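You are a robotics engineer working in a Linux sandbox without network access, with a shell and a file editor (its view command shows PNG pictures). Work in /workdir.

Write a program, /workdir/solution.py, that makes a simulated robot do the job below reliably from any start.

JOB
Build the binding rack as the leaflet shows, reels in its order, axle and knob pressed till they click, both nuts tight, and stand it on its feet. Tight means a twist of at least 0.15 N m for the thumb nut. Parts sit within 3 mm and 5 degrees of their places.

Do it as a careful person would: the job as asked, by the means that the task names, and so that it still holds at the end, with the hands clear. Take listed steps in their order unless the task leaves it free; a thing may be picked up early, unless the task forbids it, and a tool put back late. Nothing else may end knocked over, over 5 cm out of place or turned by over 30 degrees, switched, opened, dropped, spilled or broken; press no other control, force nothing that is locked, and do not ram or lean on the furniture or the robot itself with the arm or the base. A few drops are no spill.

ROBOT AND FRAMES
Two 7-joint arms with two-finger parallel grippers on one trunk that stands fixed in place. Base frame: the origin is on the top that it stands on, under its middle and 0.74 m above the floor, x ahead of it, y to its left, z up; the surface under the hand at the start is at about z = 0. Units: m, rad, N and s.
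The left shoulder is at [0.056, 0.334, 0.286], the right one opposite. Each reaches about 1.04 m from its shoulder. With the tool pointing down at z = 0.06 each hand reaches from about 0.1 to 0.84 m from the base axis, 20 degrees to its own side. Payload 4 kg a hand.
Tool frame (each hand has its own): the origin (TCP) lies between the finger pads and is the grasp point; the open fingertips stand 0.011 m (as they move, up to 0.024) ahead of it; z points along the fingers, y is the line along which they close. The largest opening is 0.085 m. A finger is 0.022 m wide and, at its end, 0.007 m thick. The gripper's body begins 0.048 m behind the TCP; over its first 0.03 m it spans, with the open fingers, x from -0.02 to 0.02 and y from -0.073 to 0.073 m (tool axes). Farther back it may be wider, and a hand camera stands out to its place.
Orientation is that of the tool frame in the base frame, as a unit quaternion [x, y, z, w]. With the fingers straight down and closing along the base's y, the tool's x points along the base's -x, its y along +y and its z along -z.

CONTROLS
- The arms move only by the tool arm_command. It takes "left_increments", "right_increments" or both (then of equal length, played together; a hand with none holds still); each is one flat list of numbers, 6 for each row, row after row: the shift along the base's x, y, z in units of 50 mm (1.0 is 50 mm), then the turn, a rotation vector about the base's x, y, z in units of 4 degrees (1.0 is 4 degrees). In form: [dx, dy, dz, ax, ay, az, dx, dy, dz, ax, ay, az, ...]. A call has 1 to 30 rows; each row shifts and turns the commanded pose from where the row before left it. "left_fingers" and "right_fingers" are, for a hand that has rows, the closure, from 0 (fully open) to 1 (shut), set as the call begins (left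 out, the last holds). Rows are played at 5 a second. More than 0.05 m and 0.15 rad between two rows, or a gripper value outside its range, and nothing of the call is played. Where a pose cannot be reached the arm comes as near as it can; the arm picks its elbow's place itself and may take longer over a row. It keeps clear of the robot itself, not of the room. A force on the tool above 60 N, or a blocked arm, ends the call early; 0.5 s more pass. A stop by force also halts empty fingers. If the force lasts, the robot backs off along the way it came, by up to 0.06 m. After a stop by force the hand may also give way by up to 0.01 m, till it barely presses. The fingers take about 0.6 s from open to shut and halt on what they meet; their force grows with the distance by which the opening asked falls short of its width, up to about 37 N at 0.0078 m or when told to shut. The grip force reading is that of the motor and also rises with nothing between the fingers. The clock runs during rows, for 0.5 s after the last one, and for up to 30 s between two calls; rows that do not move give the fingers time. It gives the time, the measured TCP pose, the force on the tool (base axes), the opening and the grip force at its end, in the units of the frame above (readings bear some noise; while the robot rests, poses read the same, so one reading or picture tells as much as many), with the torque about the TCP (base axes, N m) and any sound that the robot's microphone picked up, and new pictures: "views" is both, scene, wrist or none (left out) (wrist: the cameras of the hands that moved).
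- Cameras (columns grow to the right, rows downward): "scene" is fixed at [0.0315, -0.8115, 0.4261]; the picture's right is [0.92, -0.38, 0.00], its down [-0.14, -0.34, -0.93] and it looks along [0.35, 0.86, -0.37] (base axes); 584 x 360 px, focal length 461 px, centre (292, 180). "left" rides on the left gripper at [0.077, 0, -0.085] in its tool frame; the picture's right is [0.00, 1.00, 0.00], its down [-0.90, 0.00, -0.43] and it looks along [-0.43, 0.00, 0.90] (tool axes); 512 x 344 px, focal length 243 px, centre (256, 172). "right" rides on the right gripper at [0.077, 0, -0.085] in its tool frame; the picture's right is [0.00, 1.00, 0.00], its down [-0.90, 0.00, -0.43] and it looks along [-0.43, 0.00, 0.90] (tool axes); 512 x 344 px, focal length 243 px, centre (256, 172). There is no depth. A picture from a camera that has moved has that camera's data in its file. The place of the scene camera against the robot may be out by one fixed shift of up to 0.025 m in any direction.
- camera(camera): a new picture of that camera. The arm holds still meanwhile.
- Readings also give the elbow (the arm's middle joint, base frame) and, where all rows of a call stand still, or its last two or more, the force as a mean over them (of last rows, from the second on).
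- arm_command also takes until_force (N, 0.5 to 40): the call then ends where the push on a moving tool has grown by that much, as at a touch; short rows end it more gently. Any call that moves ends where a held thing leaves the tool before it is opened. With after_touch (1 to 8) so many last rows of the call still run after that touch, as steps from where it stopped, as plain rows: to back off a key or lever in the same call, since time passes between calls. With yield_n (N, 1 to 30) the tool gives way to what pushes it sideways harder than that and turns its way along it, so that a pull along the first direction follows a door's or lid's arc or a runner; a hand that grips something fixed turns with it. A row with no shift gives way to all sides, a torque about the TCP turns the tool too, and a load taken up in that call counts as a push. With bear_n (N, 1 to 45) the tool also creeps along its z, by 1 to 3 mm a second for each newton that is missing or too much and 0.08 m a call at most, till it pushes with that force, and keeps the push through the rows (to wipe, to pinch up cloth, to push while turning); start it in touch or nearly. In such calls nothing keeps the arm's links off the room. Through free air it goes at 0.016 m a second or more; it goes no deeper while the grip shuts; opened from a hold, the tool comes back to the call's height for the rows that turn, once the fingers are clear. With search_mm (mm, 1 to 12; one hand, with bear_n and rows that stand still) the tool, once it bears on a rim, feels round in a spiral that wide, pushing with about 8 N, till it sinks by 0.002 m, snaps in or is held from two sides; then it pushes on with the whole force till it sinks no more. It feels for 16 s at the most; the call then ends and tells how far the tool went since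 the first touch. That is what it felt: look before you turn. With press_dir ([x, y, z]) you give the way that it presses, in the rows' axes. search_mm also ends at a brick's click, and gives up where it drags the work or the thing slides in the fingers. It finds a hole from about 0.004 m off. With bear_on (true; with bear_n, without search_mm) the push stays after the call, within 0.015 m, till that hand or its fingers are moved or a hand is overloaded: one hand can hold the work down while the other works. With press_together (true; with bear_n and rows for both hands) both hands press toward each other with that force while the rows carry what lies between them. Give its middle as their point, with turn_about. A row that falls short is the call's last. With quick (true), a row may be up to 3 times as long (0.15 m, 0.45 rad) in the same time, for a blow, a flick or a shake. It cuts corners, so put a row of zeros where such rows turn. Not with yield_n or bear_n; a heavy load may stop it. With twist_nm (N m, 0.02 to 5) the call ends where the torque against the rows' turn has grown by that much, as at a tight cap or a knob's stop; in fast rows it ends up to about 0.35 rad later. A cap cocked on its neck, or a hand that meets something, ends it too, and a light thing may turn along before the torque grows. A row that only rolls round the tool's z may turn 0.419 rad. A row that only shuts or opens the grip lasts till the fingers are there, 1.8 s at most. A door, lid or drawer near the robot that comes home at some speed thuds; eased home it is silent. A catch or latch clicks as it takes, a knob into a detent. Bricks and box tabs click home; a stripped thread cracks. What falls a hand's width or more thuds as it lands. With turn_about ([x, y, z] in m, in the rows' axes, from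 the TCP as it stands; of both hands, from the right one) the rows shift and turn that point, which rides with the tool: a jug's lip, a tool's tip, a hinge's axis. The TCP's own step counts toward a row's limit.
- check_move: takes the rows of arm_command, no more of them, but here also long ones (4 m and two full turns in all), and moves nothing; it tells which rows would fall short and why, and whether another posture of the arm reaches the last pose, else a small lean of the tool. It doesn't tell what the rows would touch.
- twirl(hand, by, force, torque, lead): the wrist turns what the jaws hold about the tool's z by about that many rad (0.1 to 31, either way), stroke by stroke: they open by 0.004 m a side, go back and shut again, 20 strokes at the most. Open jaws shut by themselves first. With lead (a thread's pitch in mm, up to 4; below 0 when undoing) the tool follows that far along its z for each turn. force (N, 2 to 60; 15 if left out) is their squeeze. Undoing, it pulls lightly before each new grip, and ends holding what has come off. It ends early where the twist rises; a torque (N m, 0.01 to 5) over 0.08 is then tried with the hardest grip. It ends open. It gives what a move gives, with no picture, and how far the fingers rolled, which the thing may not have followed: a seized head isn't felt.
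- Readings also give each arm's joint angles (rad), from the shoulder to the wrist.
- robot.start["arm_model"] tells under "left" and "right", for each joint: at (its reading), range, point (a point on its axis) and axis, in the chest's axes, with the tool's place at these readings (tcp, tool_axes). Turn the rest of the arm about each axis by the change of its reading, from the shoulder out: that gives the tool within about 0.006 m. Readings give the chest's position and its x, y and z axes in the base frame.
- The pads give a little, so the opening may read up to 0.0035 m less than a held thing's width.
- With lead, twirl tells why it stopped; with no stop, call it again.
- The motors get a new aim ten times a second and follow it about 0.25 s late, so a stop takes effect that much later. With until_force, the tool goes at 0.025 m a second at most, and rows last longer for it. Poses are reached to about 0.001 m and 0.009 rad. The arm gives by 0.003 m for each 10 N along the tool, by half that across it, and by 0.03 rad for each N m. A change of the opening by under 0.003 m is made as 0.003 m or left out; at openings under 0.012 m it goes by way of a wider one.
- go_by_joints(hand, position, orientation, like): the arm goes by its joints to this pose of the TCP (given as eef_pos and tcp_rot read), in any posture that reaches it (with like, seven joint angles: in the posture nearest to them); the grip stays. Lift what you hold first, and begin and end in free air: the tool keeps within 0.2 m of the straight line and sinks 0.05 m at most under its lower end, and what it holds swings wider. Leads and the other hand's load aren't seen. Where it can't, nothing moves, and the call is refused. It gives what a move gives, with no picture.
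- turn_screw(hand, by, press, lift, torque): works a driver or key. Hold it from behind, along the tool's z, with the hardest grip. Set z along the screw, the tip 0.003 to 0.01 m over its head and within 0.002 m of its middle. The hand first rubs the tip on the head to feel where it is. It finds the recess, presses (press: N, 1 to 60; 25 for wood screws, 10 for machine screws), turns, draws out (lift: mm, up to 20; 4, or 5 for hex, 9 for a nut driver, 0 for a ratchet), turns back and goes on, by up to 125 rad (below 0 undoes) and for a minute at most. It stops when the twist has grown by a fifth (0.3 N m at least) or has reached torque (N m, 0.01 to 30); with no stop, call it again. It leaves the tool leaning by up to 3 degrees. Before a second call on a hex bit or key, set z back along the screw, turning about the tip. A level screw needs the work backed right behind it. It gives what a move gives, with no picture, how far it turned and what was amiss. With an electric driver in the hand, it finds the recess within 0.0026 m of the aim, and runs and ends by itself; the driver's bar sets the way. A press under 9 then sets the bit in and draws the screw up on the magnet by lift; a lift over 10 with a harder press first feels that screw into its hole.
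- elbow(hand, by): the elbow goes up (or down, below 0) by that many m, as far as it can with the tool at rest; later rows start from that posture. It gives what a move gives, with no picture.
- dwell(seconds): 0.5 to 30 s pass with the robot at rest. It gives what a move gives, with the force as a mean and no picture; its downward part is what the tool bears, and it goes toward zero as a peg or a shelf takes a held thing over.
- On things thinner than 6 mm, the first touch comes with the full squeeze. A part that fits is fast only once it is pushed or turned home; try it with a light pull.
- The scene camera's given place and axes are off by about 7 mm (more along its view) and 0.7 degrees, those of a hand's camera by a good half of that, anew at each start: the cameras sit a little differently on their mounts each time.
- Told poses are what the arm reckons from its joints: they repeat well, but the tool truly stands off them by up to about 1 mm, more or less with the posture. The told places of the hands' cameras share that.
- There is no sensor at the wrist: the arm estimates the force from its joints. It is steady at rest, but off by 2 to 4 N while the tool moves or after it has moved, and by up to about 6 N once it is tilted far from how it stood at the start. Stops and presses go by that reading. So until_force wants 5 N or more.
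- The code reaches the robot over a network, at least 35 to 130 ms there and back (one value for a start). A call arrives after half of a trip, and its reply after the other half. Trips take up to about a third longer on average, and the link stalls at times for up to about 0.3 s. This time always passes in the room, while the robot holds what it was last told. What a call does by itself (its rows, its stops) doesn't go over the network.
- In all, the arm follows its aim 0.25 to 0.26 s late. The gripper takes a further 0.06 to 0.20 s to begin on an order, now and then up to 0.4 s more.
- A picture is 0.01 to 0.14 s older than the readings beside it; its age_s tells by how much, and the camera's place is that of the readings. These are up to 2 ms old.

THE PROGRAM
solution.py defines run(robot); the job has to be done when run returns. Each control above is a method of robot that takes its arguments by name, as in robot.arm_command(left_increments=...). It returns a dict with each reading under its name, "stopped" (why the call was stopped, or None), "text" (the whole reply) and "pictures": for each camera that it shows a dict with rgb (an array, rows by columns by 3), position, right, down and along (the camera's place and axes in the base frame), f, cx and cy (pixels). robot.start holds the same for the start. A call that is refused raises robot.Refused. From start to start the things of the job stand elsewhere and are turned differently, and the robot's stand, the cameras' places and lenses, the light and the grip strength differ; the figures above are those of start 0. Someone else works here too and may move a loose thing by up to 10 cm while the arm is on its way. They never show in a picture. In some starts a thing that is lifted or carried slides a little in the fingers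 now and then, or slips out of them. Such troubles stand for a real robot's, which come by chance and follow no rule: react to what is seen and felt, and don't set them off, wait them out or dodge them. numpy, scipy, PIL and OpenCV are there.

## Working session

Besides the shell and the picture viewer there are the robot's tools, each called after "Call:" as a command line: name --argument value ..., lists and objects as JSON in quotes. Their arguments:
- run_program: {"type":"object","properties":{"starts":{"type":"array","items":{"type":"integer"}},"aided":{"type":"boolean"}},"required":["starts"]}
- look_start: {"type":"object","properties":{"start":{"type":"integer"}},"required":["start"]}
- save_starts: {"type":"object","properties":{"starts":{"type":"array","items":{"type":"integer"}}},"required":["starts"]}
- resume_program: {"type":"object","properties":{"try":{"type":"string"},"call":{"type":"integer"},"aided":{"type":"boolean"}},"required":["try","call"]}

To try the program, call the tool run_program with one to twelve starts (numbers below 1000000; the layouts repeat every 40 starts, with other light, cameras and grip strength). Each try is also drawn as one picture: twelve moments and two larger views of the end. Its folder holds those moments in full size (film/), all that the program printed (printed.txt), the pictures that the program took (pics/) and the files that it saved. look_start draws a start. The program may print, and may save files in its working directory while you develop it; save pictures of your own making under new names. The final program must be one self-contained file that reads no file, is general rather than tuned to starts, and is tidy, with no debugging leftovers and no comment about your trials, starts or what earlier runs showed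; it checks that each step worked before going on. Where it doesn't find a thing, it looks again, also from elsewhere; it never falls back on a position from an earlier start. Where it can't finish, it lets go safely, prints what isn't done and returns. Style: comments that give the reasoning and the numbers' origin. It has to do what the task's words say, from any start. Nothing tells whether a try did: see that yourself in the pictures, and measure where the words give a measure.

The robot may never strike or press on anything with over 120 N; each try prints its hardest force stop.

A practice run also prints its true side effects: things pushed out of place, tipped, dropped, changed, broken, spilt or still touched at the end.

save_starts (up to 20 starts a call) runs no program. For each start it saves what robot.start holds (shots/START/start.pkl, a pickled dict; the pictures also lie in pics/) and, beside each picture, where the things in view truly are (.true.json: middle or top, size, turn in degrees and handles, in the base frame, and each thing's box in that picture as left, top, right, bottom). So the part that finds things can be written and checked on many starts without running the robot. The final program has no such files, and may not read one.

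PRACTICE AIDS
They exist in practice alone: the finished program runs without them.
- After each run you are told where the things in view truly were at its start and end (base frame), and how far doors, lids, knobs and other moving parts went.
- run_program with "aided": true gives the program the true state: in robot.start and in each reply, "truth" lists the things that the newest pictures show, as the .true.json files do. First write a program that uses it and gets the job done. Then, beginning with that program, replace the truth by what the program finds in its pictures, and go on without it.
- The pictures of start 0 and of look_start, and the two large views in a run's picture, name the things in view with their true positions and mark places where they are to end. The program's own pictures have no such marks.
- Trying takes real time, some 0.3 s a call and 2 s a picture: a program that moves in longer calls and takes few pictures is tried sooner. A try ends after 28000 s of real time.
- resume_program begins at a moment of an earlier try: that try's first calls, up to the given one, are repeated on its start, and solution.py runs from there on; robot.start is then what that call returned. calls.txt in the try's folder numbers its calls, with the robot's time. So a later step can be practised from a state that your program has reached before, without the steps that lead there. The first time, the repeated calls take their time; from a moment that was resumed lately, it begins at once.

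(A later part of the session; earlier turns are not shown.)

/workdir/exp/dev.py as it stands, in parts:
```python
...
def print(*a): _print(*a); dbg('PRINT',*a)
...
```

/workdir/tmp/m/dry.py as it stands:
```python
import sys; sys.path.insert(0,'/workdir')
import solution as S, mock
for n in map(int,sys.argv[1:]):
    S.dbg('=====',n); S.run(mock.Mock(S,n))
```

```bash
cd /workdir && cat src/i_handle.py
```

```text
# ----------------------------------------------------------------------- taking and placing
# How far above a thing's underside the fingertips end. The axle is held so deep that the
# palm is right over its end, and can push it.
GRIP_LOW = {'spacer': 0.0018, 'reel': 0.005, 'sleeve': 0.060, 'nut': 0.003, 'knob': 0.005,
            'axle': 0.143, 'frame': 0.0025, 'cheek': 0.0025}
# Leans of the hand in degrees, first the usual ones. At 38 the wrist clears the shaft while
# the camera, underneath, still clears the bench. Below 0 the camera is on top.
USUAL_LEANS = {'axle': (0,), 'cheek': (0, 25, -25), 'nut': (0, 38), 'knob': (0, 38)}
MORE_LEANS = (48, 28, 18, 9, -12, -25, -40, -60)
DRAG_LEANS = (-65, -55, -45, -30, 30, -1, 1)
SPARE_OPENING = 0.014
DRAG = 0.06      # so far from a wall, a part can be taken as usual
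EASY = 1.5       # a way that costs more comes close to things or to the joints' ends


class Grip:
    """One way for the fingers to hold a thing: the tool's pose in the thing's own frame.

    The upright through point runs through the middle of the pads' square ends.
    """

    def __init__(self, kind, lean, point=(0, 0, 0), side=0, width=None, low=None):
        self.lean, self.width = np.radians(lean), width or 2 * TURNED[kind][0]
        R = tool_axes(np.radians(side), self.lean)
        height = (low or GRIP_LOW[kind]) + FINGER_HALF * (np.cos(self.lean) + abs(np.sin(self.lean)))
        self.pose = Pose(point + height * Z - R[:, 2] * (finger_reach(self.width) - FINGER_HALF), R)
        self.opening = self.width + SPARE_OPENING


def grips(thing, leans):
    """Round parts are taken across; the cheek across its stem, or across one end of its bar."""
    if thing.kind == 'cheek':
        stem = [((0, -0.035, 0), side, 2 * STEM_HALF) for side in (90, -90)]
        bar = [((x, RODS[0, 1], 0), side, BAR_TOP - FOOT) for x in (-0.038, 0.038) for side in (0, 180)]
        return [Grip('cheek', lean, *place) for lean in leans for place in stem + bar]
    if not thing.fallen:
        return [Grip(thing.kind, lean) for lean in leans]
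    # On a fallen part the pads' corners (16 mm from their middle) have to stay off the bench.
    # That leaves a flat ring little pad, unless they reach past its underside.
    point = max(0, 0.0172 - resting_poses(thing.kind, True)[0].at(thing.height / 2 * Z)[2]) * X
    low = {'spacer': -0.003, 'nut': -0.002, 'knob': 0.001, 'axle': 0.1}.get(thing.kind)
    return [Grip(thing.kind, lean, point, low=low) for lean in leans if lean > 30]


def rescue_grips(thing):
    """(cost, grip) for a part however it lies: the fingers close level, with little to spare."""
    if thing.kind == 'cheek':
        return [(abs(grip.lean), grip) for grip in grips(thing, (0, 25, -25, 45, -45))]
    (radius, height, _), axis = TURNED[thing.kind], thing.pose.R[:, 2]
    tilt, along, long = np.hypot(*axis[:2]), np.degrees(heading(axis)), height > 0.05
    # The pads close within 20 degrees of square to its axis or, on its faces, of along it.
    sides = [(along + side, 2 * radius) for side in range(0, 360, 10)
             if tilt * abs(np.sin(np.radians(side))) < (0.1 if long else 0.34)]
    sides += [(along + side, height) for side in (90, -90) if tilt > 0.94 and not long]
    depth = radius if long and tilt > 0.5 else radius * tilt + height / 2 * abs(axis[2])
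    # The fingertips go past its middle or, if it is about upright, at least 5 mm past its top.
    # The axle is so thin that they had better go past its underside.
    lows = [(0, max(0.002, depth - FINGER_HALF)), (0.8, depth + height / 2 - 0.005 - 0.015 * long)]
    if tilt > 0.34:
        lows = [(0, -0.005), (0.3, -0.0002), (0.8, 0.0013)] if thing.kind == 'axle' else lows[:1]
    found = []
    for (side, width), lean, shift, (cost, low) in itertools.product(
            sides, (0, 18, -18, 35, -35, 50, -50, -65), (0, 0.5, -0.5, 1, -1), lows):
        offset = shift * (min(0.4 * height, 0.065) * axis if long else 0.008 * level(np.radians(side)))
        grip = Grip(thing.kind, lean, thing.middle + offset - depth * Z, side, width, low)
        grip.pose, grip.opening = thing.pose.inverse() @ grip.pose, width + 0.008
        # It would squirt out unless the pads cover 3 mm of the line that they press on.
        across, _, ahead = grip.pose.local(np.outer(np.arange(0, height, 0.001), Z)).T
        if width != height and ((abs(across) < FINGER_HALF - 0.001) & (ahead < finger_reach(width) - 0.001)).sum() < 3:
            continue
        # It can be stood upright afterwards only if the fingers point partly along its axis.
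        skew, lengthwise = abs(grip.pose.R[2, 1]), -grip.pose.R[2, 2]
        lengthwise = {'axle': 1, 'knob': lengthwise}.get(thing.kind, abs(lengthwise))
        found.append((cost + 0.5 * abs(grip.lean) + 0.2 * abs(shift) + 12 * np.linalg.norm(offset)
                      + 3 * min(skew, 1 - skew) + 1.5 * (lengthwise < 0.5) + 4 * max(0, -lengthwise), grip))
    return found


def approaches(at):
    """(cost, poses) that lead to a grip, through a pose to look from and one just over it.

    Under something, or close by it, a leaning hand can also come in at a slant.
    """
    near, nearer = at.raised(0.045), at.raised(0.012)
    return [(0, [near.moved(0.085 * Z + 0.05 * backward(at)), near, at]),
            (0.6, [nearer.moved(-0.12 * at.R[:, 2]), nearer, at])][:1 + (at.R[2, 2] > -0.9)]


def spins(kind):
    """The turns about its axis that leave a thing as it is."""
    return [lying(0 * Z, yaw) for yaw in np.radians(np.arange(0, 360, 15) if kind in TURNED else [0])]


def backward(tool):
    """The level part of the way from the fingers to the wrist."""
    return flat(-tool.R[:, 2])


class Place:
    """Where a part is to go: a seat on a carrier, or (None) a pose on the bench.

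    rise is how far over that seat it meets the shaft or hole that it goes onto. It is
    there once it has come down to within slack of the seat.
    """

    def __init__(self, carrier, seat, rise=0.0, slack=0.008):
        self.carrier, self.seat, self.rise, self.slack = carrier, seat, rise, slack

    @property
    def pose(self):
        return self.carrier.pose @ self.seat if self.carrier else self.seat


class Handler(Lookout):
    """Takes parts up and puts them down, looking before each touch."""
    felt_in_vain = False         # whether the last search for a hole came to nothing

    def take_ways(self, hand, thing, grip):
        """Ways to a grip on a part, from any side that is as good as another."""
        alike = [thing.pose @ spin for spin in spins(thing.kind)]
        if thing.fallen:
            alike = [thing.pose] + [flipped(thing.pose, thing)] * (thing.kind not in ONE_WAY)
        options = [(cost, poses, grip) for pose in alike
                   for cost, poses in approaches(pose @ grip.pose)[:1 if thing.carrier else 2]]
        return self.ways(hand, options, opening=grip.opening, load=(thing, grip.pose.inverse()),
                         mate=thing.carrier, others=self.at_home(other(hand)))

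    def put_ways(self, hand, thing, hold, opening, place):
        """Ways through a pose to look from, one over the place, and the place itself."""
        options = []
        for spin in spins(thing.kind):
            at = place.pose @ spin @ hold.inverse()
            near = at.raised(place.rise + 0.018)
            # Fingers that do not close level would let a part roll off the lower one.
            options += [(cost + 5 * abs(at.R[2, 1]), [near.moved(0.02 * Z + back * backward(at)), near, at], None)
                        for cost, back in ((0, 0.12), (0.5, 0.03)) if at.R[2, 2] < -0.3]
        return self.ways(hand, options, opening=opening, load=(thing, hold), mate=place.carrier,
                         others=self.at_home(other(hand)))

    def leads_to(self, way):
        """Whether a path leads to the start of a way, with both arms setting out from home."""
        room = self.room(way.hand, way.tag.opening, others=self.at_home(other(way.hand)) + (0, 0, 0, 0.02))
        return room.path(self.homes[way.hand].q, way.q, self.mishaps) is not None

    def plans(self, parts, place):
        """Yield (part, way to take it) for grips that also serve at the place, the best first."""
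        for leans in (USUAL_LEANS.get(parts[0].kind, (38, 0)), MORE_LEANS):
            ranked, puts = [], {}
            for hand, part in itertools.product(HANDS, parts):
                for k, grip in enumerate(grips(part, leans)):
                    key = hand, k, part.fallen
                    if key not in puts:
                        puts[key] = self.put_ways(hand, part, grip.pose.inverse(), grip.opening, place)
                    ranked += [(puts[key][0].cost + way.cost + abs(grip.lean) + part.fallen + 0.3 * rank, part, way)
                               for rank, way in enumerate(puts[key] and self.take_ways(hand, part, grip)[:3])]
            for _, part, way in sorted(ranked, key=lambda entry: entry[0])[:8]:
                if self.leads_to(way):
                    yield part, way

    def approach(self, way):
        """Bring an empty hand to the start of a way, with the other one out of the way; False if it cannot."""
        self.go_home(other(way.hand))
        self.set_opening(way.hand, way.tag.opening)
        if self.travel(way.hand, way.q):
            return True
        self.go_home(way.hand)
        return self.travel(way.hand, way.q)

    def fetch(self, plans):
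        """Take a part by the first plan that the arm can follow; gives the hand, or None."""
        for part, way in plans:
            if self.approach(way):
                self.take(part, way)
                self.withdraw(way.hand)
                return way.hand
        return None

    def take(self, thing, way):
        """From the start of a way, measure a part twice and close the fingers on it."""
        hand, grip, expected, middle = way.hand, way.tag, thing.pose, thing.middle
        self.way_out[hand] = grip.opening, way.poses[1].p[2], way.poses[0]
        for stage in (1, 2):
            self.measure(self.look(hand), thing)
            if np.linalg.norm(thing.middle - middle) > 0.012:
                raise Trouble(f'the {thing.name} has been moved')
            # A round part has a heading worth following only once it has fallen over.
            pose = thing.pose if thing.kind in BOARDS or thing.fallen else expected.moved(thing.middle - middle)
            _, near, at = (pose @ expected.inverse() @ planned for planned in way.poses)
            self.move(hand, near if stage == 1 else at.raised(0.012))
        if self.move(hand, at, step=0.004, touch=TOUCH + 3):
            thing.lost = True
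            raise Trouble(f'the fingers met something at the {thing.name}')
        self.settle(hand, at)
        self.close_on(hand, thing, grip)
        thing.put_on(None, at @ grip.pose.inverse())
        thing.askew, thing.mishaps, thing.leads = False, 0, []
        self.held[hand], self.hold[hand] = thing, self.pose(hand).inverse() @ thing.pose

    def close_on(self, hand, thing, grip, opening=0):
        self.set_opening(hand, opening)
        thing.gripped = self.opening(hand)
        if not -0.004 < thing.gripped - grip.width < 0.003:
            # A nut that is a turn or more down its thread can only stray with the frame.
            (thing.carrier if thing.turned > 2 * np.pi else thing).lost = True
            raise Trouble(f'the fingers did not close on the {thing.name}')

    def tool_for(self, hand, target):
        """The tool's pose, nearest to how it stands, that has the held thing at a target."""
        thing = self.held[hand]
        R = swing(thing.pose.R[:, 2], target.R[:, 2]) @ thing.pose.R if thing.kind in TURNED else target.R
        return Pose(target.p, R) @ self.hold[hand].inverse()

    def bring(self, hand, place):
        """Carry the held part to where it can be lowered onto a place, and measure both."""
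        thing = self.held[hand]
        opening = thing.gripped + SPARE_OPENING
        self.go_home(other(hand))
        for _ in range(3):
            hold, target = self.hold[hand], place.pose
            way = self.reach(self.put_ways(hand, thing, hold, opening, place))
            if not way:
                raise Trouble(f'no free way leads to the place for the {thing.name}')
            view = self.look(hand)
            # The hand's own camera looks along the axle, and cannot tell well if that has swung between the pads.
            swings = thing.kind == 'axle' and (thing.mishaps or hold.R[2, 2] > -0.95)
            self.measure_hold([view] + (self.side_views(hand) if swings else []), hand)
            if place.carrier:
                self.measure(view, place.carrier)
            # The way holds good for small changes only.
            changes = np.array([hold.distance(self.hold[hand]), target.distance(place.pose)])
            if (changes < (0.005, 0.06)).all():
                break
        # The axle reaches so far up between the fingers that they have to rise more to be clear of it.
        self.way_out[hand] = opening, way.poses[1].p[2], way.poses[0].raised(0.035 * (thing.kind == 'axle'))

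    def lower(self, hand, place):
        """Lower the held part onto a place until it rests there, feeling for the way in."""
        self.bring(hand, place)
        thing, target = self.held[hand], place.pose
        at, clicks = self.tool_for(hand, target), self.clicks
        self.move(hand, at.raised(place.rise + 0.018))
        if not (self.clicks > clicks or self.move(hand, at.raised(place.rise + 0.005), step=0.005, touch=TOUCH)):
            self.settle(hand, at.raised(place.rise + 0.005), self.hold[hand].p)
        for _ in range(6):
            down = thing.pose.p[2] - target.p[2] + place.slack + 0.002
            touched = self.clicks > clicks or self.move(hand, self.pose(hand).raised(-down), step=0.005, touch=TOUCH)
            short = thing.pose.p[2] - target.p[2]
            if not touched and short < 0.001 - place.slack:
                break
            # A part that has slid down in the fingers can click home sooner than expected.
            if short < place.slack or self.clicks > clicks:
                return
            if not place.rise or short > place.rise + 0.01:
                # Nothing should be there, and the force reading can deceive: back off and try again.
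                self.move(hand, self.pose(hand).raised(0.004))
            elif not self.feel_in(hand, short > place.rise - 0.006):
                # It may have slid along the camera's line of sight, so a second try in this
                # grip is not worth making. Only the axle can be seen from the side as well.
                thing.mishaps += thing.kind != 'axle'
                break
        raise Trouble(f'the {thing.name} does not come to rest in its place')

    def feel_in(self, hand, on_top):
        """Hop the held part about on the rim that stopped it; tells whether it sank in.

        The doubt about the hole is a cloud of guesses. A miss discounts those near it, and
        the next hop aims where most are left. On top of a shaft the doubt is 1 to 2 mm, most
        along the camera's heading, and the bore's play takes the shaft from 0.8 mm off.
        Farther down, at the shoulder under a rod's thread, there is less of both.
        """
        thing = self.held[hand]
        rim, yaw = thing.middle, thing.pose.yaw
        # The cheek's turn counts by how far it moves its holes.
        lever = RODS[1, 0] if thing.kind == 'cheek' else 0.0
        spread, catch = ((0.0016, 0.001, 0.013 * lever), 0.0008) if on_top else ((0.0007, 0.0007, 0.008 * lever), 0.0005)
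        # After a search in vain, the next one casts wider.
        cloud = np.random.default_rng(0).normal(size=(1500, 3)) * spread * (1.5 if self.felt_in_vain else 1)
        self.felt_in_vain = True
        guesses = lying(0 * Z, self.pose(hand).yaw).at(cloud)
        near, odds = np.linalg.norm(guesses[:, None] - guesses, axis=2) < catch, np.ones(len(guesses))
        for hop in range(24):
            here = flat(thing.middle - rim) + wrap(thing.pose.yaw - yaw) * lever * Z
            odds[np.linalg.norm(guesses - here, axis=1) < catch] *= 0.1
            change = guesses[(near @ odds).argmax()] - here
            spin = change[2] / lever * Z if lever else 0 * Z
            shift = flat(change) + np.cross(spin, self.pose(hand).p - thing.middle)
            # Aiming 2.5 mm under the rim presses on it with some 6 N.
            rows = np.outer([0.004 if hop else 0.0015, 0.002, 0, -0.004, -0.002, 0], [0, 0, 1, 0, 0, 0])
            rows[1] += [*shift, *spin]
            stopped = self.rows(hand, rows)
            self.check_hold(hand)
            if stopped or thing.middle[2] < rim[2] - 0.0014:
                self.felt_in_vain = bool(stopped)
                return not stopped
            # A part that creeps up in the fingers has not sunk.
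            rim[2] = min(rim[2], thing.middle[2] + 0.0004)
        return False

    def let_go(self, hand, place):
        thing = self.held[hand]
        self.held[hand] = None
        thing.put_on(place.carrier, place.seat)
        thuds = self.heard['thud']
        self.withdraw(hand)
        if self.heard['thud'] > thuds:
            thing.lost = True
            raise Trouble(f'the {thing.name} fell when it was let go')

    def obstacles(self, thing):
        """Spheres for all that a thing could be in the way of."""
        return np.vstack([self.fixtures, spheres_of(t for t in self.things if thing not in (t, t.carrier) and not t.lost)])

    def free_poses(self, thing):
        """Empty places for a thing in the part of the bench that is easy to work on, the best first."""
        others = self.obstacles(thing)
        others = others[others[:, 2] < TIP_Z + 0.05]
        yaws = np.radians(np.arange(0, 360, 45)) if thing.kind in BOARDS else [0]
        middle, own = flat(thing.pose.local(thing.middle)), own_balls(thing.kind)[::3]
        ranked = []
        for spot, yaw in itertools.product(plane_grid(np.arange(0.2, 0.5, 0.04),
                                                      np.arange(-0.3, 0.4, 0.05)).reshape(-1, 3), yaws):
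            pose = lying(spot, yaw) @ Pose(-middle)
            apart = np.linalg.norm(pose.at(own[:, :3])[:, None, :2] - others[:, :2], axis=2)
            gap = min((apart - own[:, 3:] - others[:, 3]).min(), (self.corner - spot[:2]).min() - 0.1)
            if gap > 0.015:
                # Room round it counts most; the frame should not be moved far either.
                effort = np.dot(thing.pose.distance(pose), (1, 0.04)) * (thing.kind == 'frame')
                ranked.append((np.linalg.norm(spot - (0.33, 0.03, 0)) - 3 * min(gap, 0.09) + effort, pose))
        poses = []
        for _, pose in sorted(ranked, key=lambda entry: entry[0]):
            if all(np.dot(pose.distance(better), (1, 0.1)) > 0.06 for better in poses):
                poses.append(pose)
        return poses

    def holder_places(self, thing):
        """The empty places in the holder that would take this part."""
        holder = self.all('holder')[0]
        return [Place(holder, seat, AXLE_STUB if kind == 'axle' else PEG_TOP - HOLDER_H, 0.006)
                for kind, seat in HOLDER_SEATS
                if kind == thing.kind and all(rider.seat.distance(seat)[0] > 0.01 for rider in holder.riders)]

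    def rescue_ways(self, thing):
        """Yield ways to any grip at all on a part, about the best first.

        There are thousands of grips, so they are ranked by the hand's room alone and planned in batches.
        """
        rooms = {hand: dict(mate=thing, snug=True, others=self.at_home(other(hand))) for hand in HANDS}
        choice, ranked, dice = rescue_grips(thing), [], np.random.default_rng(thing.rescues)
        for opening in {grip.opening for _, grip in choice}:
            some = [(cost, grip, thing.pose @ grip.pose) for cost, grip in choice if grip.opening == opening]
            gaps = self.room('left', opening, **rooms['left']).line_clearance(*sample_lines([[at] for *_, at in some]))
            # After a try that failed, chance makes for another grip.
            ranked += [(cost + dice.uniform(0, 0.3 * np.clip(thing.rescues - 1, 0, 3)), gap, grip, at)
                       for (cost, grip, at), gap in zip(some, gaps) if gap > 0]
        ranked.sort(key=lambda entry: entry[0] + Room.tightness(entry[1]))
        for first in range(0, len(ranked), 100):
            batch, ways = ranked[first:first + 100], []
            for hand, opening in itertools.product(HANDS, {grip.opening for _, _, grip, _ in batch}):
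                ways += self.ways(hand, [(cost + more, poses, grip) for cost, _, grip, at in batch
                                         if grip.opening == opening for more, poses in approaches(at)],
                                  opening=opening, **rooms[hand])
            yield from filter(self.leads_to, sorted(ways, key=lambda way: way.cost)[:4])

    def ways_off(self, thing):
        """(cost, heading) for the directions that lead a part away from what is nearest to it."""
        own, others = thing.balls(), self.obstacles(thing)

        def gap(shift):
            apart = np.linalg.norm(own[:, None, :3] + shift - others[:, :3], axis=2) - others[:, 3]
            return (np.hstack([apart, self.corner - own[:, :2] - shift[:2]]) - own[:, 3:]).min()

        now = gap(0 * Z)
        for toward in np.radians(np.arange(0, 360, 15)) if thing.kind in TURNED else []:
            gains = [gap(share * DRAG * level(toward)) - now for share in (0.2, 0.5, 1)]
            if min(gains) > -0.001 and gains[-1] > 0.01:
                yield -20 * sum(gains), toward

    def drag_ways(self, thing):
        """Ways for shut fingertips to come in level, 5 mm over a part, and to go back.

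        Their lowest edge is to press on the middle of a flat top, or behind the crest of a
        round one. They are thinner than the planner takes them to be, so for the last
        stretch only the rest of the hand is checked.
        """
        top, past, options, ways = (thing.balls() @ (0, 0, 1, 1)).max(), 0.008 if thing.fallen else -0.002, [], []
        for (cost, toward), (rank, lean) in itertools.product(self.ways_off(thing), enumerate(DRAG_LEANS)):
            out, edge = level(toward), np.sqrt(2) * FINGER_HALF * np.sin(np.radians(abs(lean) - 45)) * (abs(lean) > 5)
            grip = Grip(thing.kind, lean, flat(thing.middle) + (edge - past) * out,
                        np.degrees(toward) + 180 * (lean < 0), 0.001, top + 0.005)
            grip.opening, end = 0, grip.pose.moved(DRAG * out)
            options.append((cost + 0.4 * rank, [end.raised(0.06), grip.pose.moved((0.018 + past) * out), end], grip))
        for hand in HANDS if options else []:
            room = dict(opening=0, mate=thing, snug=True, others=self.at_home(other(hand)))
            clear = self.room(hand, **room).line_clearance(
                *sample_lines([[grip.pose] for *_, grip in options]), fingers=False)
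            ways += self.ways(hand, list(itertools.compress(options, clear > 0)), **room)
        return filter(self.leads_to, sorted(ways, key=lambda way: way.cost)[:6])

    def drag(self, thing):
        """Pull a part toward the open by pressing on its top; False if the fingers cannot get there."""
        way = next(filter(self.approach, self.drag_ways(thing)), None)
        if not way:
            return False
        hand, (start, near, end), middle = way.hand, way.poses, thing.middle
        self.measure(self.look(hand), thing)
        self.way_out[hand] = 0, near.p[2] + 0.01, start
        out = unit(end.p - near.p)
        self.move(hand, near.moved(0.01 * out))
        if self.move(hand, way.tag.pose.moved(thing.middle - middle), step=0.003, touch=TOUCH):
            self.move(hand, self.pose(hand).moved(0.001 * out))
        self.move(hand, self.pose(hand).raised(-0.011), step=0.002, touch=TOUCH)
        # Aiming 1.5 mm lower keeps up a push of about 6 N.
        self.rows(hand, [[0, 0, -0.0015, 0, 0, 0]] + [[*DRAG / 12 * out, 0, 0, 0]] * 12)
        thing.pose, thing.leads = thing.pose.moved(DRAG * out), []
        self.withdraw(hand)
        self.find(thing)
        return True
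```

```bash
cd /workdir && cat exp/wall.py; echo ----; cat tmp/dry.py; echo ----; tail -30 runs/052_start550/calls.txt | cut -c1-160; cat runs/052_start550/printed.txt
```

```text
def _shove(job,thing,spot,side,lie=None):
    d=level(np.radians(side)); start=np.append(job.corner-spot,0)-0.13*d
    if lie is None:
        assert job.relocate(thing,[Pose(start)],lambda:True)
    else:
        place=Place(None,lying(start+0.003*Z,np.radians(lie))@resting_poses(thing.kind,True)[0],slack=0.03)
        hand=job.fetch(job.plans([thing],place)); job.lower(hand,place); job.let_go(hand,place)
    gs=[Grip(thing.kind,l,start-0.04*d,side,0.001,0.003) for l in (-65,-58,-50,-42)]
    for g in gs: g.opening=0
    way=min([w for h in HANDS for w in job.ways(h,[(k,[g.pose.raised(0.05),g.pose],g) for k,g in enumerate(gs)],opening=0,mate=thing)],key=lambda w:w.cost); g=way.tag
    assert job.approach(way); h=way.hand
    job.move(h,g.pose); job.move(h,g.pose.moved(0.2*d),step=0.006,touch=7)
    job.move(h,job.pose(h).moved(-0.05*d)); job.move(h,way.poses[0])
    thing.pose=thing.pose.moved(-0.1*d); thing.lost=True
    ckpt(job,'shoved '+thing.name)
    try:
        job.find(thing); job.rescue(thing)
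    except Trouble as e: print('FAILED',thing.name,e); thing.lost=False; [job.withdraw(h) for h in HANDS]
def _build(job):
    job.persist(job.step)
    _shove(job,max(job.all('spacer'),key=lambda t:t.pose.p[1]),(0,0),45)
    _shove(job,job.all('knob')[0],(0.3,0),90)
    _shove(job,max(job.all('spacer'),key=lambda t:-t.pose.p[1]),(0,0.2),0)
Job.build=_build
def _push(job,thing,side,low,length,back=0.04):
    d=level(np.radians(side)); gs=[Grip(thing.kind,l,flat(thing.middle)-back*d,side,0.001,low) for l in (-65,-58,-50,-42,-20,-1)]
    for g in gs: g.opening=0
    way=min([w for h in HANDS for w in job.ways(h,[(k,[g.pose.raised(0.05),g.pose,g.pose.moved(0.03*d)],g) for k,g in enumerate(gs)],opening=0,without=thing)],key=lambda w:w.cost); g=way.tag
    assert job.approach(way); h=way.hand
    job.move(h,g.pose); job.move(h,g.pose.moved(length*d),step=0.006,touch=7)
    job.move(h,job.pose(h).moved(-0.03*d)); job.move(h,way.poses[0])
def experiment(job,extra):
    t=max(job.all('spacer'),key=lambda t:t.pose.p[0]); job.rescue(t)
    job.relocate(t,job.free_poses(t)[:6],lambda:True)
    s=job.all('sleeve')[0]
    assert job.relocate(s,[Pose((0.56,0.54,0))],lambda:True)
    _push(job,s,0,0.07,0.05); job.find(s); ckpt(job,'toppled')
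    _push(job,s,90,0.003,0.2); s.pose=s.pose.moved(0.08*Y); job.find(s); ckpt(job,'shoved')
    job.rescue(s)
----
from off import *
import sys
class Dry(Job):
    log=[]
    def look(s,h): return None
    def measure(s,v,t): return True
    def measure_hold(s,v,h): pass
    def call(s,c,**k):
        s.reading=getattr(s.robot,c)(**k)
        for h,t in s.held.items():
            if t is not None: t.pose=s.pose(h)@s.hold[h]
        return None
    def close_on(s,h,t,g,o=0): s.set_opening(h,g.width); t.gripped=g.width
    def move(s,h,goal,step=0.02,touch=None):
        if touch and s.held[h] is not None and s.held[h].kind=='frame': goal=goal.raised(0.004)
        super().move(h,goal,step); 
        q=s.joints(h)
        if not s.arms[h].within(q*0.98): s.log.append('LIMIT %s'%q.round(2))
        return False
    def lower(s,h,pl):
        s.bring(h,pl); s.move(h,s.tool_for(h,pl.pose).raised(pl.rise+0.018)); s.move(h,s.tool_for(h,pl.pose))
    def find(s,t,pl=()): t.pose=t.pose.raised(-0.004); t.lost=t.askew=False; s.log.append('found%s'%('-fallen'*int(t.fallen)))
    def rescue(s,t): s.log.append('RESCUE('); r=super().rescue(t); s.log.append('%s)'%r); return r
    def press(s,h,*a): return True
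    def press_home(s): pass
    def turn_tight(s,h,n,at,stroke,hold): s.log.append('turn %s %.1f'%(h[0],stroke))
    def take(s,t,w): s.log.append('%s:%s%.0f/%.1f'%(t.kind[:2],w.hand[0],np.degrees(w.tag.lean),w.cost)); super().take(t,w)
    def reach_round(s,w): s.log.append('RACK:%s%.0f/%.1f[%d]@%.2f,%.2f,%.0f'%(w.hand[0],np.degrees(w.tag.lean),w.cost,len(w.poses),*s.frame.pose.p[:2],np.degrees(s.frame.pose.yaw))); super().reach_round(w)
    def make_room(s,w,th):
        c=time.process_time(); s.log.append('ROOM(%s'%th[0].name)
        try: super().make_room(w,th)
        finally: s.log.append('%.0fs)'%(time.process_time()-c))
    def persist(s,task):
        s.cleared.clear(); s.sort_out(); task()
if __name__=='__main__':
  for s in map(int,sys.argv[1:]):
    J=world(s,Dry); J.log=[]; c=time.process_time()
    try: J.build(); r='OK'
    except Trouble as e: r='FAIL %s'%e
    print(s,r,'cpu %.0f t %.0f'%(time.process_time()-c,J.reading['t']),' '.join(J.log),flush=True)
----
594 1072.1 s go_by_joints
595 1072.8 s arm_command
596 1072.9 s camera
597 1106.4 s arm_command
598 1108.8 s go_by_joints
599 1111.0 s go_by_joints
600 1113.4 s go_by_joints
601 1115.2 s go_by_joints
602 1116.7 s arm_command
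603 1116.7 s camera
604 1120.2 s go_by_joints
605 1121.0 s arm_command
606 1121.0 s camera
607 1126.9 s go_by_joints
608 1127.7 s arm_command
609 1127.7 s camera
610 1133.5 s go_by_joints
611 1135.4 s go_by_joints
612 1138.3 s go_by_joints
613 1140.3 s go_by_joints
614 1141.8 s arm_command
615 1141.8 s camera
616 1145.5 s go_by_joints
617 1146.2 s arm_command
618 1146.2 s camera
619 1152.5 s go_by_joints
620 1153.2 s arm_command
621 1153.3 s camera
622 1185.7 s go_by_joints
623 1187.8 s go_by_joints
Mishap: the teal reel is no longer where it was
Mishap: the sleeve does not come to rest in its place
Mishap: the sleeve fell when it was let go
Mishap: the hands cannot get at the sleeve as they need to
Mishap: the hands cannot get at the sleeve as they need to
Mishap: the hands cannot get at the sleeve as they need to
Stopped: that did not get better with more tries. Not done: sleeve, cheek, nut, nut, knob, standing the rack up
```

View /workdir/tmp/a.png

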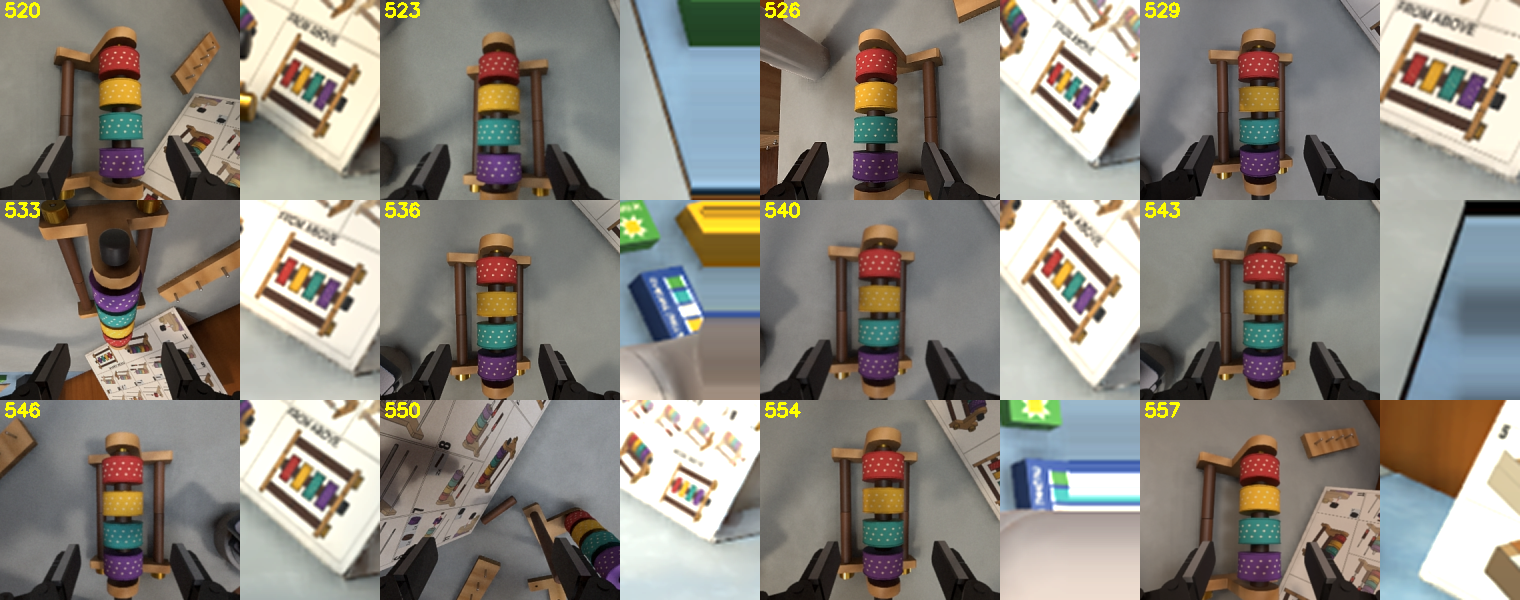

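```bash
cd /workdir && cat src/j_rack.py; ls runs/053_start550 runs/054_start550 runs/055_start550; grep -n "def job_at" -A22 off.py; sed -n '440,520p' runs/052_start550/calls.txt | tr '\n' ';'
```

```text
# ------------------------------------------------------------------- handling the rack itself
# Seats on the frame. The axle's collar ends 3 mm over the board; a spacer and a reel add 40 mm.
AXLE_SEAT = Pose((BOARD - AXLE_STUB) * Z)
SPACER_SEATS = [Pose((BOARD + COLLAR_H + 0.04 * k) * Z) for k in range(5)]
REEL_SEATS = [seat.raised(TURNED['spacer'][1]) for seat in SPACER_SEATS[:4]]
SLEEVE_SEATS = [Pose(rod + (BOARD + k * TURNED['sleeve'][1]) * Z) for k in (0, 1) for rod in RODS]
CHEEK_SEAT = Pose((BOARD + 2 * TURNED['sleeve'][1]) * Z)
NUT_SEATS = [Pose(rod + CHEEK_SEAT.p + BOARD * Z) for rod in RODS]
KNOB_SEAT = CHEEK_SEAT.raised(BOARD)
NUT_TURNS = 6    # from where its thread catches down to the cheek: 6 mm at a pitch of 1 mm


def side_grips(kind, point, headings, leans, **options):
    """Grips on the rack by a hand that leans over to one of these headings (degrees)."""
    return [Grip(kind, lean, point, toward + 180 * (lean < 0), **options) for toward in headings for lean in leans]


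# Grips in the frame's own axes. A reel is held from the stem's side, a sleeve from outside.
REEL_GRIPS = [grip for seat in REEL_SEATS[1:3]
              for grip in side_grips('reel', seat.p, range(0, 181, 20), (55, 68, -55, -68), low=0.001)]
SLEEVE_GRIPS = [side_grips('sleeve', rod + 0.05 * Z, range(first, first + 161, 20), (55, 68, -55, -68), low=0.01)
                for rod, first in zip(RODS, (130, -110))]
BAR_GRIPS = [grip for sign in (-1, 1) for grip in side_grips(
    'frame', (0.06 * sign, RODS[0, 1], 0), [90 - 90 * sign], (38, 48, -62), width=BAR_TOP - FOOT)]
STEM_GRIPS = [grip for y in (-0.035, -0.01) for grip in side_grips(
    'frame', y * Y, [90], (0, 20, 40, -1, -20, -40, -60), width=2 * STEM_HALF)]
ROD_GRIPS = [Grip('rod', lean, rod, side, low=low) for rod in RODS for side in range(0, 360, 30)
             for lean, low in ((0, 0.165), (38, 0.10))]
NUT_GRIP = Grip('nut', 0, low=0.0045)
# The finished rack hangs level from the middle of its end cheek.
TOP_GRIPS = [Grip('cheek', lean, CHEEK_SEAT.p - 0.035 * Y, side, 2 * STEM_HALF)
             for lean in (0, 20, -20) for side in (90, -90)]


def tipped(pose, degrees):
    """The rack's pose when it is tipped over its feet's edge; at 90 it stands on them."""
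    return pose @ Pose(FOOT * Y, turn(X, np.radians(degrees))) @ Pose(-FOOT * Y)


class RackHandler(Handler):
    """Holds, shifts and tips the frame with all that is on it, and turns the nuts."""

    @property
    def frame(self):
        return self.all('frame')[0]

    def route_ways(self, hand, grips, route):
        """Ways that come straight in to a grip, take the frame through some poses, and go out again."""
        options = []
        for grip in grips:
            out = grip.pose @ Pose(-0.11 * Z)
            options.append((0, [route[0] @ out] + [pose @ grip.pose for pose in route] + [route[-1] @ out], grip))
        room = dict(opening=grips[0].opening, others=self.at_home(other(hand)))
        clear = self.room(hand, **room).line_clearance(*sample_lines([poses[:2] for _, poses, _ in options]))
        return self.ways(hand, [option for option, gap in zip(options, clear) if gap > 0],
                         without=self.frame, **room)

    def moves(self, grips, route, limit=np.inf):
        """The best ways of either hand, up to a cost, to take the frame along a route if nothing stands on that."""
        others = [self.fixtures, spheres_of(t for t in self.things if self.frame not in (t, t.carrier))]
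        for a, b in zip(route, route[1:]):
            for share in np.linspace(0, 1, 2 + int(np.dot(a.distance(b), (1, 0.15)) / 0.02))[1:]:
                with supposing(self.frame, a.toward(b, share)):
                    places = spheres_of([self.frame])[:, :2]
                    if room_taken(self.frame, others, 0.002) or (places > self.corner - 0.02).any() \
                            or (places < self.corner - (BENCH_DEPTH, BENCH_WIDTH) + 0.05).any():
                        return []
        ways = [way for hand in HANDS for way in self.route_ways(hand, grips, route) if way.cost < limit]
        return list(itertools.islice(filter(self.leads_to, sorted(ways, key=lambda way: way.cost)[:6]), 2))

    def reach_round(self, way):
        """From the start of a way, measure the rack and put the open fingers round it."""
        hand, grip, expected = way.hand, way.tag, self.frame.pose
        self.measure(self.look(hand), self.frame)
        if np.dot(self.frame.pose.distance(expected), (1, 0.1)) > 0.012:
            raise Trouble('the frame has been moved')
        at = self.frame.pose @ grip.pose
        self.way_out[hand] = grip.opening, 0, at @ Pose(-0.11 * Z)
        self.move(hand, at @ Pose(-0.06 * Z))
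        if self.move(hand, at, step=0.005, touch=TOUCH + 3):
            self.frame.lost = True
            raise Trouble('the fingers met something at the frame')
        self.settle(hand, at)

    def move_rack(self, ways):
        """Take the frame along its route by the best way that a path leads to; False if none."""
        way = next(filter(self.approach, ways), None)
        if not way:
            return False
        hand, grip = way.hand, way.tag
        self.reach_round(way)
        self.close_on(hand, self.frame, grip)
        self.held[hand], self.hold[hand] = self.frame, grip.pose.inverse()
        # The rack's small correction since the planning applies to its whole route.
        correction = self.pose(hand) @ way.poses[1].inverse()
        correction = lying(flat(correction.p), correction.yaw)
        try:
            for pose in way.poses[2:-2]:
                self.move(hand, correction @ pose, step=0.01)
            self.move(hand, (correction @ way.poses[-2]).raised(0.002), step=0.01)
            self.move(hand, self.pose(hand).raised(-0.006), step=0.002, touch=TOUCH + 3)
        except Trouble:
            self.frame.lost = True
            raise
        finally:
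            self.held[hand] = None
            self.way_out[hand] = grip.opening, 0, self.pose(hand) @ Pose(-0.11 * Z)
        self.frame.pose = correction @ way.poses[-2] @ grip.pose.inverse()
        self.withdraw(hand)
        self.measure(self.look(hand), self.frame)
        return True

    def shifts(self, pose):
        """Ways to bring the lying frame to a pose.

        Bare or finished it is carried just over the bench or what lies on that, so that a
        slip does no harm. With loose parts on it, it is slid.
        """
        start, riders = self.frame.pose, self.frame.riders
        carries = [] if riders else itertools.product((STEM_GRIPS, ROD_GRIPS), (0.006, 0.04))
        for grips, lift in [(TOP_GRIPS, 0.006)] if riders and riders[-1].kind == 'knob' else carries:
            route = [start] + [start.toward(pose, share).raised(lift) for share in (0, 0.5, 1)] + [pose]
            if ways := self.moves(grips, route):
                return ways
        return self.moves(BAR_GRIPS, [start, pose])

    def tippings(self, limit):
        return self.moves(REEL_GRIPS, [tipped(self.frame.pose, degrees) for degrees in range(0, 91, 15)], limit)

    def screw_plans(self, nut):
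        """(cost, way to hold the rack, ways to turn the nut with the other hand).

        On its own the rack turns along before a nut is tight. A hold on a reel or on the
        other rod keeps it back. A stroke of three quarters of a turn is best: what the nut
        sits off the pads' middle then lies across them, and the next grip takes it out.
        """
        plans, options = [], []
        for stroke, spin in itertools.product((4.5, 3.0, 1.5), spins('nut')[::2]):
            at = nut.pose @ spin @ NUT_GRIP.pose
            rolled = [at @ lying(0 * Z, stroke * k / 3) for k in range(4)]
            options.append((0.5 * (4.5 - stroke), [at.raised(0.05)] + rolled, stroke))
        far_rod = int(np.linalg.norm(nut.seat.p[:2] - RODS[:, :2], axis=1).argmax())
        for hand in HANDS:
            holds = [way for grips in (REEL_GRIPS, SLEEVE_GRIPS[far_rod])
                     for way in self.route_ways(hand, grips, [self.frame.pose])]
            tried = []
            for hold in sorted(holds, key=lambda way: way.cost + self.slipperiness(way, nut)):
                if len(tried) < 6 and all(np.linalg.norm(hold.poses[0].p - p) > 0.06 for p in tried):
                    tried.append(hold.poses[0].p)
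                    body = self.arms[hand].body(hold.q_end, hold.tag.opening) + [0, 0, 0, 0.01]
                    turns = self.ways(other(hand), options, opening=NUT_GRIP.opening, mate=self.frame, others=body)
                    plans += [(hold.cost + way.cost, hold, turns) for way in turns[:1]]
        return sorted(plans, key=lambda plan: plan[0] + self.slipperiness(plan[1], nut))

    @staticmethod
    def slipperiness(hold, nut):
        """A cost for a hold that the rack, turning about the nut, would slide along and not push on."""
        tool = hold.poses[1]
        return 1.5 * (tool.R[:, 1] @ unit(flat(tool.p - nut.pose.p))) ** 2

    def screw(self, nut, plans):
        """Turn a nut down and tighten it by the best plan that paths lead to; False if none."""
        for _, hold, turns in plans[:4]:
            if not self.approach(hold):
                continue
            self.reach_round(hold)
            hand = other(hold.hand)
            self.set_opening(hand, NUT_GRIP.opening)
            way = self.reach(turns)
            if way:
                self.measure(self.look(hand), self.frame)
                at = Pose(nut.pose.at(NUT_GRIP.pose.p), way.poses[1].R)
                self.way_out[hand] = NUT_GRIP.opening, way.poses[0].p[2], way.poses[0]
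                if self.move(hand, at, step=0.005, touch=TOUCH + 3):
                    raise Trouble('the fingers met something at the nut')
                self.turn_tight(hand, nut, at, way.tag, hold)
                self.withdraw(hand)
                self.go_home(hand)
            self.withdraw(hold.hand)
            if way:
                return True
        return False

    def turn_tight(self, hand, nut, at, stroke, hold):
        """Spin a nut down and tighten it, in strokes that begin at the pose at.

        While it runs freely the other hand stays open, so that the rack can centre itself
        under the turning fingers.
        """
        stopped = None
        while not stopped and nut.turned + stroke < (NUT_TURNS - 0.2) * 2 * np.pi:
            with self.stroke(hand, nut, at, 0):
                stopped = self.roll(hand, stroke, twist_nm=0.6)
        self.close_on(hold.hand, self.frame, hold.tag)
        while not self.wrench(hand, nut, at, stroke):
            if nut.turned > (NUT_TURNS + 3) * 2 * np.pi:
                nut.lost = True
                raise Trouble('the nut turns and turns without getting tight')
        if nut.turned < (NUT_TURNS - 0.5) * 2 * np.pi:
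            raise Trouble('the nut sticks before it is down')

    def wrench(self, hand, nut, at, stroke):
        """One slow stroke on a nut; tells whether that got it tight.

        The arm's torque reading is too rough to tell. But the nut is an octagon, so fingers
        that turn further than it are forced apart by its corners. Asked for 6 mm less than
        its width they squeeze with 28 N, and on flats 10 mm long it takes 0.28 N m to force
        them, and more with friction. The job asks for 0.15 N m.
        """
        with self.stroke(hand, nut, at, 0.018):
            least = self.opening(hand)
            for _ in range(int(stroke / 0.2)):
                if stopped := self.roll(hand, 0.2):
                    raise Trouble(f'the {hand} hand was {stopped}')
                least = min(least, self.opening(hand))
                if self.opening(hand) > least + 0.00055:
                    return True
        return False

    @contextlib.contextmanager
    def stroke(self, hand, nut, at, opening):
        """Grip a nut for turning; afterwards count its turn, let go and roll back."""
        self.settle(hand, at)
        self.close_on(hand, nut, NUT_GRIP, opening)
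        # A light push makes the thread catch, and leaves room for the nut's way down.
        self.rows(hand, [[0, 0, -0.0015, 0, 0, 0]])
        yield
        rolled = (at.yaw - self.pose(hand).yaw + 0.1) % (2 * np.pi) - 0.1
        nut.turned += rolled
        self.set_opening(hand, NUT_GRIP.opening)
        self.roll(hand, -rolled)


runs/053_start550:
calls.txt
ck_111.pkl
ck_125.pkl
ck_143.pkl
ck_155.pkl
ck_172.pkl
ck_189.pkl
ck_203.pkl
ck_217.pkl
ck_232.pkl
ck_24.pkl
ck_243.pkl
ck_257.pkl
ck_270.pkl
ck_284.pkl
ck_295.pkl
ck_310.pkl
ck_322.pkl
ck_336.pkl
ck_350.pkl
ck_363.pkl
ck_377.pkl
ck_39.pkl
ck_390.pkl
ck_403.pkl
ck_416.pkl
ck_429.pkl
ck_444.pkl
ck_484.pkl
ck_499.pkl
ck_511.pkl
ck_61.pkl
ck_624.pkl
ck_640.pkl
ck_653.pkl
ck_763.pkl
ck_777.pkl
ck_79.pkl
ck_796.pkl
ck_814.pkl
ck_92.pkl
dev.txt
film
film.png
pics
printed.txt
searches.pkl
solution.py
start.pkl
views_00.pkl
views_01.pkl

runs/054_start550:
calls.txt
film
film.png
pics
printed.txt
solution.py

runs/055_start550:
calls.txt
film
film.png
pics
printed.txt
solution.py
47:def job_at(run,n):
48-    d,extra=_U(open('/workdir/runs/%s/ck_%d.pkl'%(run,n),'rb')).load()
49-    J=Job.__new__(Job); J.__dict__.update(d); s=int(run.split('start')[1])
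50-    M=mock.Mock(lib,0); M.arms=J.arms; M.o=dict(J.reading); M.q={h:J.joints(h) for h in HANDS}; M.o['stopped']=None; M.o['text']=''; J.robot=M
51-    for t in J.things: t.__dict__.setdefault('askew',False); t.__dict__.setdefault('mishaps',0); t.__dict__.setdefault('rescues',0)
52-    J.__dict__.setdefault('cleared',set()); J.__dict__.setdefault('mishaps',0)
53-    if isinstance(J.heard,list): J.heard=collections.Counter(snap=sum(t.kind in ONE_WAY for t in J.fast)); J.tight=J.fast
54-    return J,extra
55-def random_world(seed,cls):
56-    W=pickle.load(open('/workdir/tmp/worlds.pkl','rb')); rng=np.random.default_rng(seed); S=sorted(W)
57-    s=S[rng.integers(len(S))]; J=world(s,cls); F=J.fixtures[J.fixtures[:,2]<0.06]
58-    def gap(a,B):
59-        A=a.balls(); return (np.linalg.norm(A[:,None,:2]-B[:,:2],axis=2)-A[:,3:]-B[:,3]).min()
60-    placed=J.all('leaflet')
61-    for kind in ('holder','frame','cheek','reel','spacer','nut','knob'):
62-        pool=[(np.append(c,0)-Thing(k,Pose(p,R)).middle,Pose(p,R).yaw) for c,T in W.values() for k,col,p,R in T if k==kind]
63-        for t in J.all(kind):
64-            for n in range(10000):
65-                d,yaw=pool[rng.integers(len(pool))]
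66-                xy=J.corner-d[:2]+rng.normal(0,0.015 if kind=='holder' else 0.04+n*1e-4,2)
67-                t.pose=lying(0*Z,yaw if kind=='holder' else rng.uniform(0,7)); t.pose=t.pose.moved(flat(np.append(xy,0)-t.middle))
68-                b=t.balls()[:,:2]
69-                if gap(t,spheres_of(placed))>0.02 and gap(t,F)>0.012 and (b<J.corner-0.04).all() and (b>J.corner-(0.74,1.08)).all(): break
440 713.7 s arm_command;441 715.5 s arm_command;442 716.8 s arm_command;443 718.6 s arm_command;444 719.5 s go_by_joints;445 720.2 s arm_command;446 720.3 s camera;447 722.3 s arm_command;448 723.9 s arm_command;449 725.0 s arm_command;450 725.8 s arm_command;451 727.2 s arm_command;452 729.1 s arm_command;453 730.9 s arm_command;454 732.6 s arm_command;455 734.4 s arm_command;456 736.1 s arm_command;457 737.9 s arm_command;458 739.6 s arm_command;459 741.4 s arm_command;460 743.1 s arm_command;461 744.9 s arm_command;462 746.6 s arm_command;463 748.4 s arm_command;464 750.1 s arm_command;465 751.8 s arm_command;466 753.6 s arm_command;467 755.4 s arm_command;468 757.1 s arm_command;469 758.9 s arm_command;470 760.6 s arm_command;471 762.4 s arm_command;472 764.1 s arm_command;473 765.9 s arm_command;474 767.6 s arm_command;475 771.4 s arm_command;476 773.3 s arm_command;477 776.1 s arm_command;478 777.0 s arm_command;479 780.4 s arm_command;480 782.1 s arm_command;481 786.1 s go_by_joints;482 787.5 s arm_command;483 790.0 s go_by_joints;484 791.8 s go_by_joints;485 793.2 s arm_command;486 793.3 s camera;487 796.9 s go_by_joints;488 797.7 s arm_command;489 797.7 s camera;490 804.0 s go_by_joints;491 804.7 s arm_command;492 804.8 s camera;493 812.0 s go_by_joints;494 813.9 s go_by_joints;495 816.9 s go_by_joints;496 817.6 s arm_command;497 817.7 s camera;498 819.7 s arm_command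;499 820.4 s arm_command;500 820.5 s camera;501 821.8 s arm_command;502 823.4 s arm_command;503 824.5 s arm_command;504 825.3 s arm_command;505 826.2 s arm_command;506 828.0 s arm_command;507 829.9 s arm_command;508 832.2 s go_by_joints;509 833.0 s arm_command;510 833.1 s camera;511 834.8 s arm_command;512 836.3 s arm_command;513 837.5 s arm_command;514 838.2 s arm_command;515 844.1 s arm_command;516 845.2 s arm_command;517 848.4 s arm_command;518 849.7 s arm_command;519 880.7 s arm_command;520 884.7 s go_by_joints;
```

```bash
cd /workdir && for s in 533 529 520; do ls runs/052_start$s/pics/*.png | wc -l; grep -c camera runs/052_start$s/calls.txt; done; cat runs/052_start533/printed.txt; ls runs/052_start533/film; ./py -c "
import cv2
im=cv2.imread('runs/052_start533/film.png'); print(im.shape)
h=im.shape[0]; c=im[h//2:]; s=1200/c.shape[1]; cv2.imwrite('tmp/b.png',cv2.resize(c,None,fx=s,fy=s,interpolation=cv2.INTER_AREA))"
```

```text
92
89
84
81
74
71
Mishap: the fingers did not close on the spacer
Mishap: the spacer does not come to rest in its place
Mishap: the frame is no longer where it was
Mishap: no free way leads to the place for the spacer
The rack is built and stands on its feet.
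00_0s.png
01_60s.png
02_122s.png
03_173s.png
04_247s.png
05_391s.png
06_541s.png
07_833s.png
08_978s.png
09_1147s.png
10_1414s.png
11_1640s.png
(1000, 1280, 3)
```

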